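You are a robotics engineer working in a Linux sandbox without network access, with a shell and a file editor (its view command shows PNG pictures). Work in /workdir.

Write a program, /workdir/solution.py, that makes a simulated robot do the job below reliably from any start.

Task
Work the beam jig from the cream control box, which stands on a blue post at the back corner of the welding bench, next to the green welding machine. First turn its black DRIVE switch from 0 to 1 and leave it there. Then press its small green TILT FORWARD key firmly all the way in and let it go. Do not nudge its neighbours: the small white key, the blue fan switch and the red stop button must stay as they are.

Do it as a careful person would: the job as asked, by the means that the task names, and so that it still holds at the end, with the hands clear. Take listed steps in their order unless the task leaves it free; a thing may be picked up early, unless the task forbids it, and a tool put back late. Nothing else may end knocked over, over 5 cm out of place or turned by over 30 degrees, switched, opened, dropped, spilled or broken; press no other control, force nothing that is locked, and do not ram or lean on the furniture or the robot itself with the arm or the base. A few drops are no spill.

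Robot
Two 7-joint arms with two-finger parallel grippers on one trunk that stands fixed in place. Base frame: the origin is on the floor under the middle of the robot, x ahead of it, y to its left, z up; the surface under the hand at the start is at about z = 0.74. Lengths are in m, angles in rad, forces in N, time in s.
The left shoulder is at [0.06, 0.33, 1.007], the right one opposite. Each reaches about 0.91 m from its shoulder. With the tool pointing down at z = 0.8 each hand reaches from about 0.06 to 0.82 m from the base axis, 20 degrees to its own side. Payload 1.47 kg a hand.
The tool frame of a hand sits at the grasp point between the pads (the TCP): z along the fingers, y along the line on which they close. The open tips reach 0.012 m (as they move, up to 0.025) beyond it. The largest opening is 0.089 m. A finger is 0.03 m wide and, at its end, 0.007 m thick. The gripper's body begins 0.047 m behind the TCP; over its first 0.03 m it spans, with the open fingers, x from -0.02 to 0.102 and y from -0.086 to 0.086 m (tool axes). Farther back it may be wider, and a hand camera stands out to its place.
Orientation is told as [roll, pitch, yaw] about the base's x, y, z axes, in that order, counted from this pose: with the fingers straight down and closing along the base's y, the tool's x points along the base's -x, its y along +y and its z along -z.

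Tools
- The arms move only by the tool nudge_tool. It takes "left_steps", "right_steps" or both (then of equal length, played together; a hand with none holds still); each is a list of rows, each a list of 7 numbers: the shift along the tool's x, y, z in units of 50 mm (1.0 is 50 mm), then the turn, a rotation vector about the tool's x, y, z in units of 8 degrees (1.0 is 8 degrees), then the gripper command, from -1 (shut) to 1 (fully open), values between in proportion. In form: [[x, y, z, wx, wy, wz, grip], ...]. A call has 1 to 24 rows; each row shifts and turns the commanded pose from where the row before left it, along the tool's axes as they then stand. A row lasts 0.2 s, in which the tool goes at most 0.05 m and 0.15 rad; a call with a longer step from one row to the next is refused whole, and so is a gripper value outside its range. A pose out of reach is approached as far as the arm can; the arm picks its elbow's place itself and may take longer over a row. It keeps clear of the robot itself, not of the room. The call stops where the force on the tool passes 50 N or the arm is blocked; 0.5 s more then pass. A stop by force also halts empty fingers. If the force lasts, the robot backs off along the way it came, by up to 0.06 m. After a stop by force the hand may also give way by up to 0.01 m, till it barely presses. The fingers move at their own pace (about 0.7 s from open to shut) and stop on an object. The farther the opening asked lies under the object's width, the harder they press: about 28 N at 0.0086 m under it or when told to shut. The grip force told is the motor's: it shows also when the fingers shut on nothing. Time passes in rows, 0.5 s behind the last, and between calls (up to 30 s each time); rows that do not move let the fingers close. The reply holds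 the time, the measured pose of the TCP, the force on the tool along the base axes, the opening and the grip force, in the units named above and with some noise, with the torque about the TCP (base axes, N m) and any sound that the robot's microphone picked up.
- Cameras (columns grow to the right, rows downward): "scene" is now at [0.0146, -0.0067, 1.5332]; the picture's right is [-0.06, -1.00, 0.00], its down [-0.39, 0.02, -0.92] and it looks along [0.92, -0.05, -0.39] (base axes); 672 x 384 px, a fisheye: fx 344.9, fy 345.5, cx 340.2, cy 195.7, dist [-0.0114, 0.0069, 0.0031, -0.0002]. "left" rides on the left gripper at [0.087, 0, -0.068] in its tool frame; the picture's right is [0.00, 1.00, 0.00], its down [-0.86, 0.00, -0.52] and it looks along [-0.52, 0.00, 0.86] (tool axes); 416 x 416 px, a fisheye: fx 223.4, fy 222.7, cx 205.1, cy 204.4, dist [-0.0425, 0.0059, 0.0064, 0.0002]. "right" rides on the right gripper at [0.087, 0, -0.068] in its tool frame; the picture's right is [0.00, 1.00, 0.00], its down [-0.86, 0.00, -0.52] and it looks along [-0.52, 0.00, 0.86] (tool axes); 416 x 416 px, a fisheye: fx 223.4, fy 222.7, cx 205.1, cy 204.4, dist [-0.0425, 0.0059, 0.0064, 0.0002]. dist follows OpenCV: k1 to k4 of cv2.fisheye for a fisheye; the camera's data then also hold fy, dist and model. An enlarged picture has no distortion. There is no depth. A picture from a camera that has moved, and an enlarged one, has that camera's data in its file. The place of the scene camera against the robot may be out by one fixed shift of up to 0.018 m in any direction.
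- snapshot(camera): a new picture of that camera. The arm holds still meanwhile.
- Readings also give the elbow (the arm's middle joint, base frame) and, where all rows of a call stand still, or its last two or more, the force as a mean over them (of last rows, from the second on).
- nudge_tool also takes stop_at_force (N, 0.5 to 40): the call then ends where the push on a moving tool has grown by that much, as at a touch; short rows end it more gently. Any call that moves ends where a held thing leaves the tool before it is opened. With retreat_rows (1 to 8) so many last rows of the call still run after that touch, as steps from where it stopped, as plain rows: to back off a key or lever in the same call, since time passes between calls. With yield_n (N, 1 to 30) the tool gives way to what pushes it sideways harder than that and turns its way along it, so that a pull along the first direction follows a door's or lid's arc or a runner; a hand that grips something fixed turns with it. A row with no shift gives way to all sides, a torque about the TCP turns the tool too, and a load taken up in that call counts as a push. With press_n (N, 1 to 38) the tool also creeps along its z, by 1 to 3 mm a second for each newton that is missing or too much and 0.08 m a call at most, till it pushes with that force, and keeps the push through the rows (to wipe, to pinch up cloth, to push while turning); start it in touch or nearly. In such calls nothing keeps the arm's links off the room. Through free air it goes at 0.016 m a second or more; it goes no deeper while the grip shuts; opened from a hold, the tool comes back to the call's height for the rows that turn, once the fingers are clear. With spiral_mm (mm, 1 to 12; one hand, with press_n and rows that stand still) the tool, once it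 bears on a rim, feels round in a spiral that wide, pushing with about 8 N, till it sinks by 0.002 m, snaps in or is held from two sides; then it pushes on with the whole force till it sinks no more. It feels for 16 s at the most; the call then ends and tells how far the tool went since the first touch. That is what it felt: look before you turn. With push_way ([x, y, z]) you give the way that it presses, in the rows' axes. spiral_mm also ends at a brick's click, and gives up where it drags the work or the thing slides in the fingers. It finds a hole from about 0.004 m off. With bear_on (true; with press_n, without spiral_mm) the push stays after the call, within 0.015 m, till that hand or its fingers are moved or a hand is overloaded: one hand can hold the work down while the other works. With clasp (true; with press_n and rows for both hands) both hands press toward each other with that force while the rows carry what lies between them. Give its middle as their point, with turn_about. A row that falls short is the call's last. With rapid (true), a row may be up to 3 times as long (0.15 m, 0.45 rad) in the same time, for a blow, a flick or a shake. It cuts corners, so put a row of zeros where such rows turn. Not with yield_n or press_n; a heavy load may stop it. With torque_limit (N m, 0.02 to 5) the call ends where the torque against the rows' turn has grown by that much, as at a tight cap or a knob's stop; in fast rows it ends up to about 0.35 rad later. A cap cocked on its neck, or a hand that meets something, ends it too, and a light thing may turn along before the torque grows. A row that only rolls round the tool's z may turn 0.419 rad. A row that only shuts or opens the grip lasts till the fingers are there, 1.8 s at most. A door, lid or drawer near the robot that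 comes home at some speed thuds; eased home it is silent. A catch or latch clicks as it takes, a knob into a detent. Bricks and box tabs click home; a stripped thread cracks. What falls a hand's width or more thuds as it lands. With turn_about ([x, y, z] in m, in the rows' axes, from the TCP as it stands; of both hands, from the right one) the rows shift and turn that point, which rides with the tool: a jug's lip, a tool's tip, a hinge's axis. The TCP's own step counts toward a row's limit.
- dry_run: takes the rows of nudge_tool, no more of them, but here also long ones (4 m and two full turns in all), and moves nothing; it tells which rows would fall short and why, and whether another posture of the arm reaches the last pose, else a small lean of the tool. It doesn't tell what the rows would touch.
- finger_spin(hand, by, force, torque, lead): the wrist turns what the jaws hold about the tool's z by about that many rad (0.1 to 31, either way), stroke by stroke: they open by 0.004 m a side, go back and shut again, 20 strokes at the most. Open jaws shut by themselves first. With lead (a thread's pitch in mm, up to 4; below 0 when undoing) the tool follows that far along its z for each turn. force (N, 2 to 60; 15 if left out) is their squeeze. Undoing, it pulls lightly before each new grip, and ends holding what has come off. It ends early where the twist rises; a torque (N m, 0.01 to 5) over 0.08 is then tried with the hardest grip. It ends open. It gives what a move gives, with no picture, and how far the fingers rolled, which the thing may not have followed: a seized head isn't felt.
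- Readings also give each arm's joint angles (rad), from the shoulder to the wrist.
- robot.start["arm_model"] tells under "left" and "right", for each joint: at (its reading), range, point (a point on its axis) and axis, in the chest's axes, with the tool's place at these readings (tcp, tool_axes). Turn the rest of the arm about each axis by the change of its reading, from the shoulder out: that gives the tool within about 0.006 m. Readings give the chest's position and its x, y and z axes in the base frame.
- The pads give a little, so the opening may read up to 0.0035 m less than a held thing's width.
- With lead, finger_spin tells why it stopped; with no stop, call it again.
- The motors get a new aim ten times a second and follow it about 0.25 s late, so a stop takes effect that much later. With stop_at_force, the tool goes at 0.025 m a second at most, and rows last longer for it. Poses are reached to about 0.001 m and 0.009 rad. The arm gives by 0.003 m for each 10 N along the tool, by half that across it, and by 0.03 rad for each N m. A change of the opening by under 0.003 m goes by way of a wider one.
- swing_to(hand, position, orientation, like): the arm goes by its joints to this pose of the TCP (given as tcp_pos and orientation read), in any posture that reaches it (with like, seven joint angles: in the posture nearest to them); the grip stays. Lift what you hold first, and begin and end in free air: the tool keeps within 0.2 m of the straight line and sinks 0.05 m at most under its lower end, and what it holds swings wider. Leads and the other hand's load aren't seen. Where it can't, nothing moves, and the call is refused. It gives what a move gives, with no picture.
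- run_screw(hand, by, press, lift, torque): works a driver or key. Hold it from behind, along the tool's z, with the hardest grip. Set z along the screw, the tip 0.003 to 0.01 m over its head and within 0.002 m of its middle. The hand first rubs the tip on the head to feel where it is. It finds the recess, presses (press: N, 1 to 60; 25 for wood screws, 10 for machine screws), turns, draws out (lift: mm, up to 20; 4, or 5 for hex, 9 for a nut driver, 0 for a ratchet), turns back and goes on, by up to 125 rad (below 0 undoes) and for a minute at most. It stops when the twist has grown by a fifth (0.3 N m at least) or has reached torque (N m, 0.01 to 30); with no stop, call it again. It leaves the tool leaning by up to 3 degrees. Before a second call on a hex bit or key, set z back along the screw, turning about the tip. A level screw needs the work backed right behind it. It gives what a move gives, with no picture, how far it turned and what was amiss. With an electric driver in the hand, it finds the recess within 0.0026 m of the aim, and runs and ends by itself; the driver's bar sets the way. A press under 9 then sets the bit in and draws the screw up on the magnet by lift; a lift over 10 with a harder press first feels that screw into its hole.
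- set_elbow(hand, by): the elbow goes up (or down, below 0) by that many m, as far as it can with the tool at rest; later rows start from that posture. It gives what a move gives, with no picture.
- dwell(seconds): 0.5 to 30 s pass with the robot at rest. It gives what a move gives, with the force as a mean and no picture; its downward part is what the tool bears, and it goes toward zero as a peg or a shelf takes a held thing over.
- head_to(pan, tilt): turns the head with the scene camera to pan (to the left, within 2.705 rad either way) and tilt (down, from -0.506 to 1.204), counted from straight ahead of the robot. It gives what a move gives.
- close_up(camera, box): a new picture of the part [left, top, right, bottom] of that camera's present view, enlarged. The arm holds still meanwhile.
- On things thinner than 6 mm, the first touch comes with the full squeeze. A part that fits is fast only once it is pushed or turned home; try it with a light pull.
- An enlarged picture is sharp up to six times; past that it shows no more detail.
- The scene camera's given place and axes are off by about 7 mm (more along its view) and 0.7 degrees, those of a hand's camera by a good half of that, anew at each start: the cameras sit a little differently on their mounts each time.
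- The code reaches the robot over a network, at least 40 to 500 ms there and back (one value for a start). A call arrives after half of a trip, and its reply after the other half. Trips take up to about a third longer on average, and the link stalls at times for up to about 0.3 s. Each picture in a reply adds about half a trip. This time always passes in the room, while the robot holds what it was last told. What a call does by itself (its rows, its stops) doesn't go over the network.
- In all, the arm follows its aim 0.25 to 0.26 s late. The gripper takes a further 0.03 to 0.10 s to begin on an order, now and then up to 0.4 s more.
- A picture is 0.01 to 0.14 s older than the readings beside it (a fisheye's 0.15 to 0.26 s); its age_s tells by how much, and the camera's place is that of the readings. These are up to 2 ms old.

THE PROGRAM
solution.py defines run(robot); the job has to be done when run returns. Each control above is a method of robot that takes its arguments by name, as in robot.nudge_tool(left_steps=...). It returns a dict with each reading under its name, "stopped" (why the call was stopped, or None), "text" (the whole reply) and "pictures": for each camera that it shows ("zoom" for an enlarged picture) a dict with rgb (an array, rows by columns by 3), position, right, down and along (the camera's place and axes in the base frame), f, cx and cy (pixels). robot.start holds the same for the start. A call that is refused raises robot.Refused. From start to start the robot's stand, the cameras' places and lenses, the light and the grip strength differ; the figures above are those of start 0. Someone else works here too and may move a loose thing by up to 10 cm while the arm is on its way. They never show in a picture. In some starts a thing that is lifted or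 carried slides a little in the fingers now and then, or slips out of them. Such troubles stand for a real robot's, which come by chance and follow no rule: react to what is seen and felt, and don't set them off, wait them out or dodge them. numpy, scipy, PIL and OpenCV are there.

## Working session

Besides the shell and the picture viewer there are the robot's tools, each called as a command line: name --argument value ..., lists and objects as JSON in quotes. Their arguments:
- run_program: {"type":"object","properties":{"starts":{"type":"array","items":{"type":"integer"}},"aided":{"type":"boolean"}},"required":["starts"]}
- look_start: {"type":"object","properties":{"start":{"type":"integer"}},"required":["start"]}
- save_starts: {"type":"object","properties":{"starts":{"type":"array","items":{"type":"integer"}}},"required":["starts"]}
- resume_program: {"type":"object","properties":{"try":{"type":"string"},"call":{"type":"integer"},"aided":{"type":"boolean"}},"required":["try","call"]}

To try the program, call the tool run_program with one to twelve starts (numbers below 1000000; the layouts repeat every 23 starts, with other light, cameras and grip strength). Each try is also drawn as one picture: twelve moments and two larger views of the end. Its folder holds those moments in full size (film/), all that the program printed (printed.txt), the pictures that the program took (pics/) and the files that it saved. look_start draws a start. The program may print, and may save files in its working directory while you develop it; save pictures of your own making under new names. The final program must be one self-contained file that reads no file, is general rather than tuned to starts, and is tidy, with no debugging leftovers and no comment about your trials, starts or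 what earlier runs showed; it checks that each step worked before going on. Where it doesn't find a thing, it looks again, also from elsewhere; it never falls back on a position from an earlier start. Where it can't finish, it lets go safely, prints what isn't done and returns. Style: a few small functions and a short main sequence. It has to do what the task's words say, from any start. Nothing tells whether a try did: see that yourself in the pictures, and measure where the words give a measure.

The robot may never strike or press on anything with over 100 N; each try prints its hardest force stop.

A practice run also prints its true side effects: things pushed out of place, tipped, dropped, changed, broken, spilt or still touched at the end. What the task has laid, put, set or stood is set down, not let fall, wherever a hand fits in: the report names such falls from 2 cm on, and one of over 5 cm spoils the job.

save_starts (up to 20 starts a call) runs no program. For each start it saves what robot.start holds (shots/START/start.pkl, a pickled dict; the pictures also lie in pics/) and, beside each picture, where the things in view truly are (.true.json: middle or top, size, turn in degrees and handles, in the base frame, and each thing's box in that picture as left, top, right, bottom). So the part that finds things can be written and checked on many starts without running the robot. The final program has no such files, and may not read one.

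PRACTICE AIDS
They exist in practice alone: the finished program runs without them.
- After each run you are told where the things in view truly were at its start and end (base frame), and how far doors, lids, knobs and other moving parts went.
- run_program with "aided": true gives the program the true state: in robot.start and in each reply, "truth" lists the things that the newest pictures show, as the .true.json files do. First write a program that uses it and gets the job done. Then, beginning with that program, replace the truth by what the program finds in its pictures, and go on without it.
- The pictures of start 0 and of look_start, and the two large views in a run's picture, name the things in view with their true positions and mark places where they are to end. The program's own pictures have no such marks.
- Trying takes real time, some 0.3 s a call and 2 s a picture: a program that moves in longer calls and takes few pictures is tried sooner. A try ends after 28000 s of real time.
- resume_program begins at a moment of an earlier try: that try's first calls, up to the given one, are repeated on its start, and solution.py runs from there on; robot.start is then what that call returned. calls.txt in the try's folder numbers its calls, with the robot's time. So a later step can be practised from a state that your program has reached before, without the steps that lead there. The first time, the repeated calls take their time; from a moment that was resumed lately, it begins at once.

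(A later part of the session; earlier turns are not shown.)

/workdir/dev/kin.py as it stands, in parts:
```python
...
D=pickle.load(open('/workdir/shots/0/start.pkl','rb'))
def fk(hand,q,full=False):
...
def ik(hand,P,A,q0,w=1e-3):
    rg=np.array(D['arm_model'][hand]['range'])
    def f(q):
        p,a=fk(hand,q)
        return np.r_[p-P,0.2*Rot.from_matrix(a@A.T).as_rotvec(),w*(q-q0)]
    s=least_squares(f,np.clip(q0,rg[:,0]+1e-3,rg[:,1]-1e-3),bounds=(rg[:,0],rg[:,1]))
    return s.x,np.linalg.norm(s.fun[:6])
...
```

View /workdir/dev/m.png

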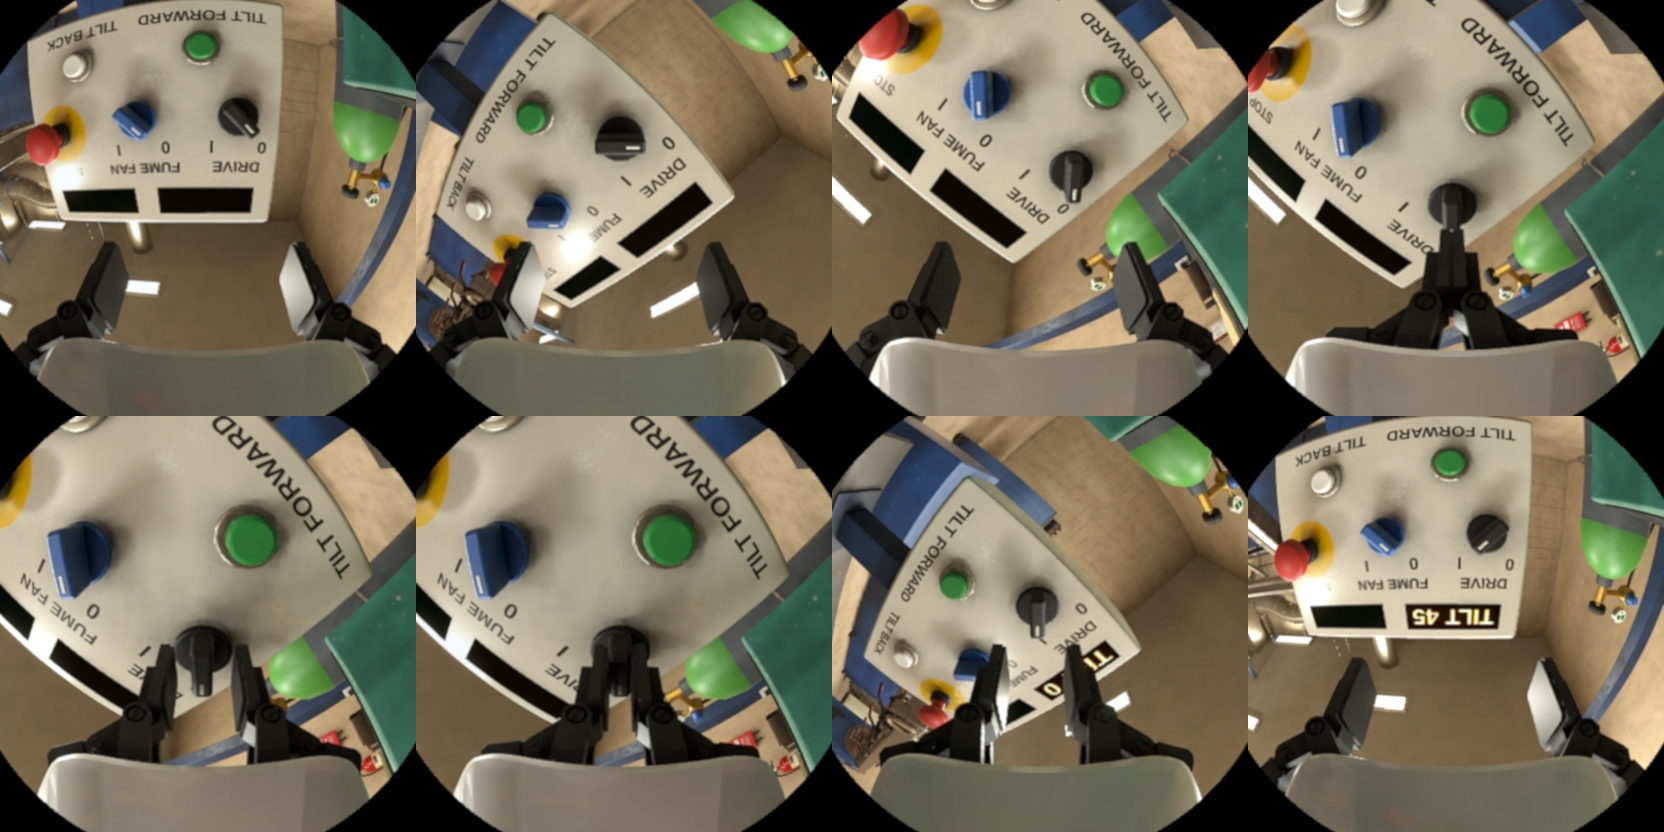

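View /workdir/dev/s.png

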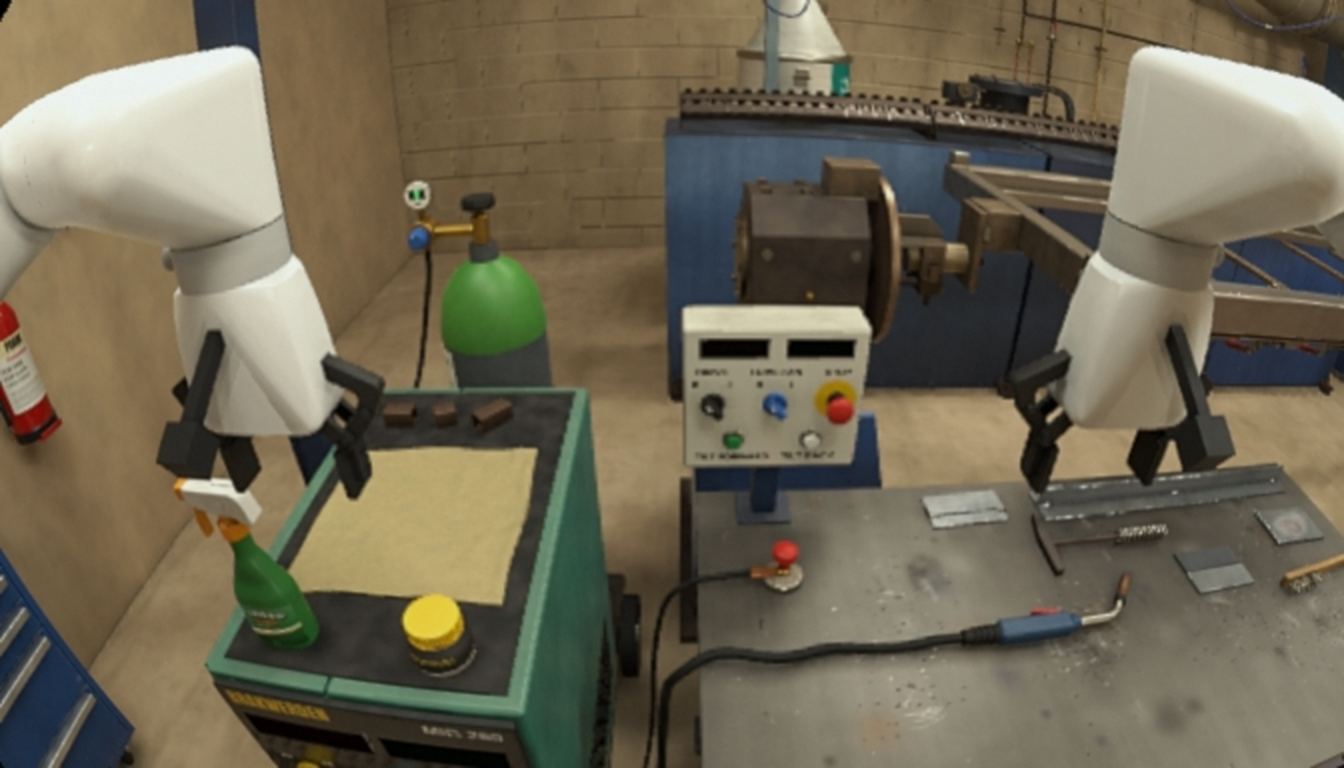

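```bash
cd /workdir; cat > dev/vis.py <<'E'
import itertools
import cv2
import numpy as np
from scipy.optimize import least_squares
from scipy.spatial.transform import Rotation

LAYOUT = {'black': (-0.012, 0.0, 0.0), 'blue': (-0.012, -0.092, 0.0),
          'red': (-0.032, -0.184, 0.005), 'green': (-0.010, -0.033, -0.065)}
WIDTH = {'black': 0.036, 'blue': 0.036, 'red': 0.040, 'green': 0.021}
CONTROLS = np.array(list(LAYOUT.values()))

def turn(x=0.0, y=0.0, z=0.0):
    return Rotation.from_rotvec([x, y, z]).as_matrix()

def on_panel(panel, points):
    return panel[:3] + np.asarray(points) @ turn(z=panel[3]).T

def camera_axes(pic):
    return np.array([pic['right'], pic['down'], pic['along']])

def colours_at(pic, points):
    local = (points - pic['position']) @ camera_axes(pic).T
    aside = np.hypot(local[..., 0], local[..., 1]) + 1e-9
    angle = np.arctan2(aside, local[..., 2])
    if 'dist' in pic:
        radius = angle * np.polyval([*pic['dist'][::-1], 1.0], angle ** 2)
    else:
        radius = np.tan(angle)
    u = pic['cx'] + pic['f'] * local[..., 0] * radius / aside
    v = pic['cy'] + pic.get('fy', pic['f']) * local[..., 1] * radius / aside
    return cv2.remap(pic['rgb'].astype(np.float32), u.astype(np.float32), v.astype(np.float32), cv2.INTER_LINEAR)

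def face_grid(plane, centre, half_width, half_height, cell):
    z, y = np.mgrid[half_height:-half_height:-cell, half_width:-half_width:-cell]
    return on_panel(plane, np.dstack([0 * y, y, z]) + centre)

def disc(width, cell):
    n = int(width / cell) // 2 * 2 + 1
    return cv2.getStructuringElement(cv2.MORPH_ELLIPSE, (n, n))

def colour_masks(flat, cell):
    r, g, b = np.moveaxis(flat + 8.0, 2, 0)
    bright = flat.max(axis=2)
    n = int(0.06 / cell)
    around = cv2.morphologyEx(bright, cv2.MORPH_CLOSE, np.ones((n, n), np.uint8))
    return {'black': bright < 0.5 * around, 'blue': (b > 1.15 * r) & (b > g),
            'red': (r > 1.7 * g) & (r > 1.7 * b) & (r > 60), 'green': (g > 1.2 * r) & (g > 1.15 * b)}

def blobs(mask, grid, cell, width):
    mask = cv2.morphologyEx(mask.astype(np.uint8), cv2.MORPH_OPEN, disc(0.005, cell))
    found = []
    for contour in cv2.findContours(mask, cv2.RETR_LIST, cv2.CHAIN_APPROX_SIMPLE)[0]:
        hull = cv2.convexHull(contour)
        m = cv2.moments(hull)
        size = 2 * np.sqrt(m['m00'] / np.pi)
        if 0.5 < size * cell / width < 2.0 and size > 1.3 * cv2.minEnclosingCircle(hull)[1]:
            u, v = m['m10'] / m['m00'], m['m01'] / m['m00']
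            found.append(grid[0, 0] + u * (grid[0, 1] - grid[0, 0]) + v * (grid[1, 0] - grid[0, 0]))
    return found

def misses(panel, eye, rays):
    return np.cross(on_panel(panel, CONTROLS) - eye, rays).ravel()

def find_panel(pic, plane, half_width, half_height, cell, dbg=None):
    grid = face_grid(plane, CONTROLS.mean(axis=0), half_width, half_height, cell)
    flat = colours_at(pic, grid)
    masks = colour_masks(flat, cell)
    found = {name: blobs(masks[name], grid, cell, WIDTH[name]) for name in LAYOUT}
    if dbg is not None: dbg.update(flat=flat, masks=masks, found=found)
    best = None
    for blue in found['blue']:
        near = [[p for p in found[name] if np.linalg.norm(p - blue) < 0.17] for name in ('black', 'red', 'green')]
        for black, red, green in itertools.product(*near):
            if np.linalg.norm((black + red) / 2 - blue) > 0.04 or np.linalg.norm(black - red) < 0.1:
                continue
            rays = np.array([black, blue, red, green]) - pic['position']
            rays /= np.linalg.norm(rays, axis=1, keepdims=True)
            fit = least_squares(misses, [*black, plane[3]], args=(pic['position'], rays))
            miss = np.linalg.norm(fit.fun)
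            if miss < 0.012 and abs(fit.x[3] - plane[3]) < 0.7 and (best is None or miss < best[0]):
                best = miss, fit.x, rays
    return best

def calibrate(panel, views):
    def residuals(x):
        out = [x[4:7] / 0.005, x[7:] / 0.008]
        for pic, rays in views:
            axes = camera_axes(pic)
            out.append(misses(x[:4], pic['position'] + x[4:7] @ axes, rays @ turn(*(x[7:] @ axes)).T) / 0.0005)
        return np.concatenate(out)
    fit = least_squares(residuals, np.r_[panel, np.zeros(6)])
    return fit.x[:4], fit.x[4:], np.sqrt(np.mean(fit.fun[6:] ** 2)) * 0.0005
E
cat > dev/t1.py <<'E'
import pickle, json, glob, time, numpy as np, sys
sys.path.insert(0,'dev')
from vis import *
from PIL import Image
np.set_printoptions(precision=1,suppress=True,linewidth=160)
for s in range(23):
    d=pickle.load(open(f'shots/{s}/start.pkl','rb'))
    T={}
    for f in glob.glob(f'shots/{s}/pics/*.true.json'):
        for t in json.load(open(f))['things']: T[t['name']]=t
    dbg={}; t0=time.time()
    b=find_panel(d['pictures']['scene'],np.array([0.9,0,1.0,0]),0.6,0.4,0.002,dbg)
    tr=np.array(T['drive switch']['pivot'])
    print(s,{k:len(v) for k,v in dbg['found'].items()},None if b is None else (round(b[0]*1000,1),(b[1][:3]-tr)*1000,round(np.degrees(b[1][3]),1)),round(time.time()-t0,2))
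for r in ('runs/004_start0','runs/004_start5'):
    pics,T=pickle.load(open(r+'/pics.pkl','rb')); tr=np.array(T['drive switch']['pivot'])
    b=find_panel(pics[0],np.array([0.9,0,1.0,0]),0.6,0.4,0.002); print(b[0],(b[1][:3]-tr)*1000,np.degrees(b[1][3]))
    panel=b[1]; views=[]; out=[]
    for p in pics[1:4]+pics[-1:]:
        dbg={}
        b=find_panel(p,panel,0.2,0.12,0.0005,dbg)
        print({k:len(v) for k,v in dbg['found'].items()},None if b is None else (round(b[0]*1000,1),(b[1][:3]-tr)*1000,round(np.degrees(b[1][3]),1)))
        m=dbg['masks']; out.append(np.hstack([dbg['flat'],np.dstack([m['red']*255+m['black']*90,m['green']*255+m['black']*90,m['blue']*255+m['black']*90]).clip(0,255)]))
        if b: views.append((p,b[2])); panel=b[1]
    P,M,e=calibrate(panel,views); print('cal',(P[:3]-tr)*1000,np.degrees(P[3]),M*1000,e*1000)
    Image.fromarray(np.vstack(out).astype(np.uint8)).resize((1200,1440)).save('dev/flat_%s.png'%r[-1])
E
python3 dev/t1.py
```

```text
0 {'black': 6, 'blue': 1, 'red': 2, 'green': 1} (np.float64(1.1), array([-14.7,  -4. ,  -6.3]), np.float64(0.2)) 0.06
1 {'black': 7, 'blue': 3, 'red': 1, 'green': 3} (np.float64(1.6), array([ 15.3,   5.2, -10.3]), np.float64(0.2)) 0.04
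2 {'black': 9, 'blue': 2, 'red': 2, 'green': 2} (np.float64(1.8), array([ 1.3, -7.4, -7.1]), np.float64(-0.5)) 0.03
3 {'black': 10, 'blue': 1, 'red': 2, 'green': 2} (np.float64(2.4), array([22.3, 20.6, -0.1]), np.float64(-1.0)) 0.03
4 {'black': 8, 'blue': 4, 'red': 2, 'green': 3} (np.float64(2.4), array([  1.4,   4.6, -16.9]), np.float64(-2.0)) 0.03
5 {'black': 5, 'blue': 2, 'red': 2, 'green': 3} (np.float64(2.1), array([ 14.2,   9.9, -19. ]), np.float64(-0.9)) 0.03
6 {'black': 10, 'blue': 1, 'red': 2, 'green': 1} (np.float64(1.7), array([-6.3, 13. , -9.6]), np.float64(-0.1)) 0.03
7 {'black': 5, 'blue': 2, 'red': 2, 'green': 2} (np.float64(2.5), array([  9.1,  -6.1, -16.9]), np.float64(-0.1)) 0.02
8 {'black': 6, 'blue': 2, 'red': 2, 'green': 5} (np.float64(1.8), array([ -2.3,  -7.8, -17.6]), np.float64(-0.2)) 0.03
9 {'black': 7, 'blue': 1, 'red': 2, 'green': 1} (np.float64(1.5), array([  7.5,  -1.7, -12.6]), np.float64(0.1)) 0.03
10 {'black': 6, 'blue': 3, 'red': 2, 'green': 1} (np.float64(2.4), array([ 18.5,   6.9, -15.8]), np.float64(3.0)) 0.03
11 {'black': 8, 'blue': 3, 'red': 2, 'green': 3} (np.float64(1.5), array([  1.6, -15.4,  -4.9]), np.float64(1.1)) 0.02
12 {'black': 14, 'blue': 3, 'red': 2, 'green': 2} (np.float64(2.6), array([ 0.4,  1.8, -4.6]), np.float64(-1.8)) 0.03
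13 {'black': 9, 'blue': 2, 'red': 1, 'green': 4} None 0.02
14 {'black': 9, 'blue': 3, 'red': 2, 'green': 3} (np.float64(3.4), array([ -4.9,  -1.4, -27.7]), np.float64(-1.8)) 0.03
15 {'black': 10, 'blue': 1, 'red': 2, 'green': 5} (np.float64(2.2), array([-3.7,  9.4, -3.2]), np.float64(-0.8)) 0.03
16 {'black': 11, 'blue': 3, 'red': 2, 'green': 1} (np.float64(2.1), array([-2.5, -5.2,  4.1]), np.float64(-0.2)) 0.03
17 {'black': 11, 'blue': 2, 'red': 2, 'green': 1} (np.float64(2.1), array([ 15.1,  -6.1, -16. ]), np.float64(-0.4)) 0.03
18 {'black': 6, 'blue': 1, 'red': 2, 'green': 5} (np.float64(1.7), array([ -4.7,  -1. , -13.7]), np.float64(1.1)) 0.03
19 {'black': 9, 'blue': 3, 'red': 1, 'green': 2} None 0.02
20 {'black': 4, 'blue': 2, 'red': 2, 'green': 1} (np.float64(2.2), array([ -2. ,  18.5, -18.6]), np.float64(-0.4)) 0.03
21 {'black': 10, 'blue': 1, 'red': 2, 'green': 1} (np.float64(2.2), array([ 10.9,  18.9, -12.8]), np.float64(-0.6)) 0.03
22 {'black': 11, 'blue': 3, 'red': 2, 'green': 4} (np.float64(2.4), array([  7.1,   7.2, -21.5]), np.float64(-1.2)) 0.03
0.0014839730128448922 [-12.2  -4.3  -4.8] 0.8168400381335859
{'black': 6, 'blue': 2, 'red': 1, 'green': 2} (np.float64(0.9), array([12. , -1.7, -1.8]), np.float64(-5.2))
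{'black': 5, 'blue': 2, 'red': 0, 'green': 3} None
{'black': 6, 'blue': 2, 'red': 1, 'green': 1} (np.float64(2.3), array([12.5, -0.8, -0.7]), np.float64(-4.4))
{'black': 5, 'blue': 2, 'red': 1, 'green': 1} (np.float64(0.9), array([11.1, -1.1, -1.9]), np.float64(-4.4))
cal [11.8  0.5 -2.3] -4.682340590727441 [ 2.1  0.9  0.3  6.4 -2.8  4.2] 0.4458185780514765
0.002710673509080572 [ 16.7   6.8 -15.8] -0.586015104287079
{'black': 5, 'blue': 2, 'red': 1, 'green': 1} (np.float64(1.5), array([ 2.6, -2.4, -4.1]), np.float64(-4.0))
{'black': 5, 'blue': 2, 'red': 0, 'green': 1} None
{'black': 8, 'blue': 2, 'red': 1, 'green': 1} (np.float64(3.1), array([ 5. , -2.5, -1. ]), np.float64(-2.4))
{'black': 5, 'blue': 2, 'red': 1, 'green': 3} (np.float64(1.0), array([ 3. , -2.4, -4.3]), np.float64(-3.8))
cal [ 4.8  1.6 -3.1] -3.8128318052154926 [ 3.4  3.2  1.9 14.1  3.   2.8] 0.7801793155122295
```

View /workdir/dev/flat_5.png

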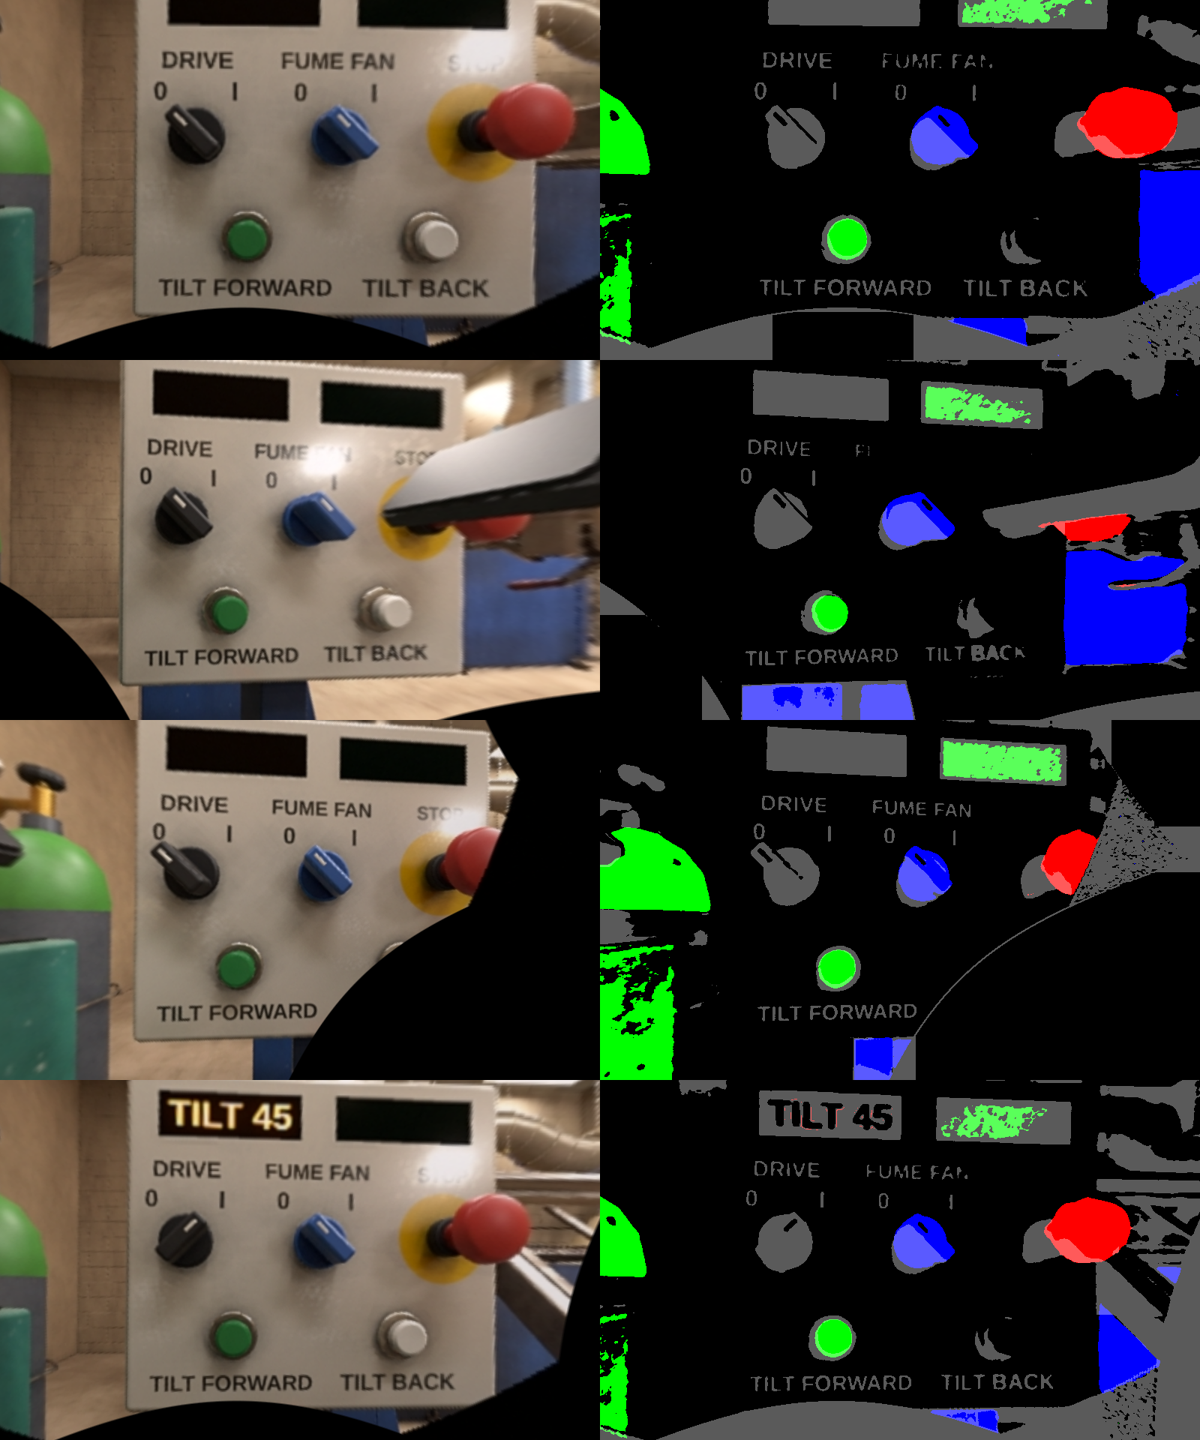

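```bash
cd /workdir; cat > dev/t2.py <<'E'
import sys; sys.path.insert(0,'dev')
from kin import *
np.set_printoptions(precision=3,suppress=True,linewidth=200)
LIKE=np.array([0.5, 0.3, -0.15, 2.0, -2.5, 0.8, -0.4])
DOWN=np.diag([-1.,1,-1])
for hand,y,goals in (('left',0.27,[[0.73,-0.023,1.03],[0.66,-0.023,1.18],[0.62,-0.07,1.18]]),('right',-0.29,[[0.68,-0.023,1.03],[0.62,-0.12,1.18],[0.62,-0.02,1.18]])):
    q0,_=ik(hand,np.array([0.36,y,1.25]),DOWN,np.array(D[hand+'_joint angles']))
    for g in goals:
        q1,e=ik(hand,np.array(g),level(0),LIKE)
        print(hand,g,q0,q1,round(e,4))
        for s in np.linspace(0,1,7):
            P,A,pts=fk(hand,q0+(q1-q0)*s,True)
            print('    tcp',P,'cam',P+A@[0.087,0,-0.068],'elbow',pts[3],'wrist',pts[5])
E
python3 dev/t2.py
cat dev/vis.py > solution.py; cat >> solution.py <<'E'

import pickle
DOWN = np.diag([-1.0, 1.0, -1.0])
LIKE = [0.5, 0.3, -0.15, 2.0, -2.5, 0.8, -0.4]
np.set_printoptions(precision=4, suppress=True, linewidth=160)

def pose(reply, side):
    return np.array(reply[side + '_tcp_pos']), Rotation.from_euler('xyz', reply[side + '_orientation']).as_matrix() @ DOWN

def level(roll):
    return Rotation.from_rotvec([np.radians(roll), 0, 0]).as_matrix() @ np.array([[0, 0, 1], [0, 1, 0], [-1, 0, 0.]])

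def rows_to(p0, R0, p1, R1, gap, step=0.03, turn=0.12):
    w = Rotation.from_matrix(R0.T @ R1).as_rotvec()
    n = int(max(1, np.ceil(np.linalg.norm(p1 - p0) / step), np.ceil(np.linalg.norm(w) / turn)))
    grip = 2 * gap / 0.089 - 1
    rows = []
    for i in range(n):
        R = R0 @ Rotation.from_rotvec(w * i / n).as_matrix()
        rows.append([*(R.T @ (p1 - p0) / n / 0.05), *(w / n / np.radians(8)), grip])
    return [[float(v) for v in r] for r in rows]

def run(robot):
    r = robot.start
    steps = {}
    for side, y in (('left', 0.27), ('right', -0.29)):
        p, R = pose(r, side)
        d = R.T @ (np.array([0.36, y, 1.25]) - p) / 6 / 0.05
        steps[side + '_steps'] = [[*map(float, d), 0, 0, 0, -1]] * 6
    r = robot.nudge_tool(**steps)
    r = robot.head_to(pan=0.0, tilt=0.55)
    robot.dwell(seconds=0.5)
    pics = [robot.snapshot(camera='scene')['pictures']['scene']]
    panel = find_panel(pics[0], np.array([0.9, 0, 1.0, 0]), 0.6, 0.4, 0.002)[1]
    side = 'left' if panel[1] > 0.012 else 'right'
    view = panel[:3] + [-0.2, -0.08, 0.05]
    r = robot.swing_to(hand=side, position=list(view + [-0.06, 0, 0.15]), orientation=[0, -np.pi / 2, 0], like=LIKE)
    print(side, panel, r[side + '_joint angles'])
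    for roll in (0, 45, -45):
        rows = rows_to(*pose(r, side), view, level(roll), 0.0)
        r = robot.nudge_tool(**{side + '_steps': rows + [[0] * 6 + [-1]] * 2})
        pics.append(robot.snapshot(camera=side)['pictures'][side])
    pickle.dump(pics, open('pics.pkl', 'wb'))
E
```

```text
left [0.73, -0.023, 1.03] [ 0.646 -0.404 -0.282  1.571 -0.118  1.958 -2.801] [ 0.65   0.557 -0.031  1.642 -2.248  0.846 -0.669] 0.0
    tcp [0.36 0.27 1.25] cam [0.273 0.27  1.318] elbow [0.014 0.383 1.296] wrist [0.288 0.295 1.497]
    tcp [0.455 0.299 1.232] cam [0.366 0.246 1.27 ] elbow [0.051 0.353 1.304] wrist [0.344 0.234 1.455]
    tcp [0.544 0.304 1.234] cam [0.462 0.23  1.224] elbow [0.088 0.322 1.303] wrist [0.392 0.177 1.401]
    tcp [0.626 0.266 1.237] cam [0.555 0.2   1.184] elbow [0.124 0.292 1.295] wrist [0.431 0.127 1.334]
    tcp [0.694 0.185 1.214] cam [0.631 0.141 1.135] elbow [0.159 0.263 1.28 ] wrist [0.46  0.084 1.259]
    tcp [0.732 0.079 1.146] cam [0.672 0.058 1.056] elbow [0.191 0.235 1.257] wrist [0.478 0.05  1.176]
    tcp [ 0.73  -0.023  1.03 ] cam [ 0.662 -0.023  0.943] elbow [0.22  0.211 1.228] wrist [0.483 0.024 1.09 ]
left [0.66, -0.023, 1.18] [ 0.646 -0.404 -0.282  1.571 -0.118  1.958 -2.801] [ 0.674  0.205  0.014  1.764 -2.014  0.779 -0.987] 0.0
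    tcp [0.36 0.27 1.25] cam [0.273 0.27  1.318] elbow [0.014 0.383 1.296] wrist [0.288 0.295 1.497]
    tcp [0.442 0.292 1.241] cam [0.349 0.249 1.281] elbow [0.037 0.363 1.302] wrist [0.324 0.244 1.465]
    tcp [0.518 0.293 1.252] cam [0.428 0.23  1.251] elbow [0.06  0.343 1.304] wrist [0.354 0.196 1.427]
    tcp [0.585 0.258 1.27 ] cam [0.503 0.197 1.229] elbow [0.082 0.322 1.304] wrist [0.379 0.15  1.382]
    tcp [0.637 0.184 1.274] cam [0.563 0.14  1.204] elbow [0.104 0.301 1.3  ] wrist [0.397 0.109 1.332]
    tcp [0.664 0.083 1.246] cam [0.596 0.061 1.162] elbow [0.126 0.28  1.293] wrist [0.408 0.072 1.278]
    tcp [ 0.66  -0.023  1.18 ] cam [ 0.592 -0.023  1.093] elbow [0.146 0.26  1.283] wrist [0.413 0.04  1.222]
left [0.62, -0.07, 1.18] [ 0.646 -0.404 -0.282  1.571 -0.118  1.958 -2.801] [ 0.745  0.212  0.082  1.766 -1.934  0.905 -1.044] 0.0
    tcp [0.36 0.27 1.25] cam [0.273 0.27  1.318] elbow [0.014 0.383 1.296] wrist [0.288 0.295 1.497]
    tcp [0.435 0.282 1.238] cam [0.342 0.241 1.28 ] elbow [0.037 0.363 1.302] wrist [0.321 0.237 1.465]
    tcp [0.506 0.273 1.244] cam [0.413 0.213 1.247] elbow [0.06  0.341 1.304] wrist [0.347 0.18  1.426]
    tcp [0.568 0.23  1.257] cam [0.481 0.172 1.221] elbow [0.082 0.319 1.304] wrist [0.366 0.127 1.38 ]
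    tcp [0.614 0.151 1.259] cam [0.535 0.108 1.194] elbow [0.103 0.296 1.3  ] wrist [0.376 0.078 1.33 ]
    tcp [0.634 0.044 1.236] cam [0.562 0.023 1.155] elbow [0.122 0.273 1.292] wrist [0.379 0.034 1.275]
    tcp [ 0.62 -0.07  1.18] cam [ 0.552 -0.07   1.093] elbow [0.14  0.25  1.282] wrist [ 0.373 -0.004  1.218]
right [0.68, -0.023, 1.03] [ 1.189 -0.543 -0.582  1.563 -0.322  2.025 -2.612] [ 0.657  0.354 -0.043  1.943 -2.318  0.908 -0.568] 0.0
    tcp [ 0.36 -0.29  1.25] cam [ 0.273 -0.29   1.318] elbow [ 0.044 -0.446  1.281] wrist [ 0.294 -0.328  1.497]
    tcp [ 0.439 -0.302  1.248] cam [ 0.348 -0.248  1.278] elbow [ 0.051 -0.403  1.295] wrist [ 0.314 -0.246  1.466]
    tcp [ 0.513 -0.297  1.264] cam [ 0.434 -0.223  1.243] elbow [ 0.065 -0.361  1.303] wrist [ 0.342 -0.177  1.416]
    tcp [ 0.581 -0.255  1.274] cam [ 0.518 -0.191  1.21 ] elbow [ 0.086 -0.322  1.303] wrist [ 0.372 -0.123  1.349]
    tcp [ 0.64  -0.181  1.247] cam [ 0.587 -0.139  1.16 ] elbow [ 0.114 -0.288  1.297] wrist [ 0.401 -0.087  1.27 ]
    tcp [ 0.678 -0.094  1.164] cam [ 0.624 -0.075  1.07 ] elbow [ 0.146 -0.26   1.283] wrist [ 0.422 -0.068  1.183]
    tcp [ 0.68  -0.023  1.03 ] cam [ 0.612 -0.023  0.943] elbow [ 0.181 -0.24   1.264] wrist [ 0.433 -0.064  1.094]
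right [0.62, -0.12, 1.18] [ 1.189 -0.543 -0.582  1.563 -0.322  2.025 -2.612] [ 0.538 -0.158 -0.07   2.154 -2.261  0.627 -0.788] 0.0
    tcp [ 0.36 -0.29  1.25] cam [ 0.273 -0.29   1.318] elbow [ 0.044 -0.446  1.281] wrist [ 0.294 -0.328  1.497]
    tcp [ 0.437 -0.32   1.253] cam [ 0.343 -0.271  1.284] elbow [ 0.038 -0.425  1.288] wrist [ 0.302 -0.282  1.47 ]
    tcp [ 0.502 -0.334  1.282] cam [ 0.418 -0.265  1.266] elbow [ 0.036 -0.403  1.295] wrist [ 0.315 -0.243  1.435]
    tcp [ 0.555 -0.314  1.314] cam [ 0.486 -0.249  1.257] elbow [ 0.038 -0.382  1.299] wrist [ 0.331 -0.212  1.392]
    tcp [ 0.595 -0.258  1.319] cam [ 0.537 -0.212  1.237] elbow [ 0.044 -0.362  1.303] wrist [ 0.347 -0.19   1.343]
    tcp [ 0.62  -0.184  1.275] cam [ 0.562 -0.16   1.184] elbow [ 0.054 -0.345  1.304] wrist [ 0.362 -0.178  1.289]
    tcp [ 0.62 -0.12  1.18] cam [ 0.552 -0.12   1.093] elbow [ 0.067 -0.33   1.305] wrist [ 0.373 -0.174  1.234]
right [0.62, -0.02, 1.18] [ 1.189 -0.543 -0.582  1.563 -0.322  2.025 -2.612] [ 0.662  0.015  0.01   1.99  -2.058  0.781 -0.93 ] 0.0
    tcp [ 0.36 -0.29  1.25] cam [ 0.273 -0.29   1.318] elbow [ 0.044 -0.446  1.281] wrist [ 0.294 -0.328  1.497]
    tcp [ 0.431 -0.298  1.254] cam [ 0.336 -0.255  1.288] elbow [ 0.043 -0.417  1.291] wrist [ 0.301 -0.266  1.475]
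    tcp [ 0.495 -0.292  1.277] cam [ 0.405 -0.229  1.267] elbow [ 0.047 -0.389  1.299] wrist [ 0.313 -0.21   1.441]
    tcp [ 0.55  -0.255  1.301] cam [ 0.472 -0.195  1.251] elbow [ 0.055 -0.361  1.303] wrist [ 0.329 -0.162  1.397]
    tcp [ 0.593 -0.188  1.302] cam [ 0.525 -0.144  1.227] elbow [ 0.068 -0.336  1.305] wrist [ 0.346 -0.125  1.344]
    tcp [ 0.618 -0.102  1.263] cam [ 0.555 -0.079  1.176] elbow [ 0.085 -0.313  1.303] wrist [ 0.361 -0.098  1.286]
    tcp [ 0.62 -0.02  1.18] cam [ 0.552 -0.02   1.093] elbow [ 0.105 -0.295  1.299] wrist [ 0.373 -0.081  1.225]
```

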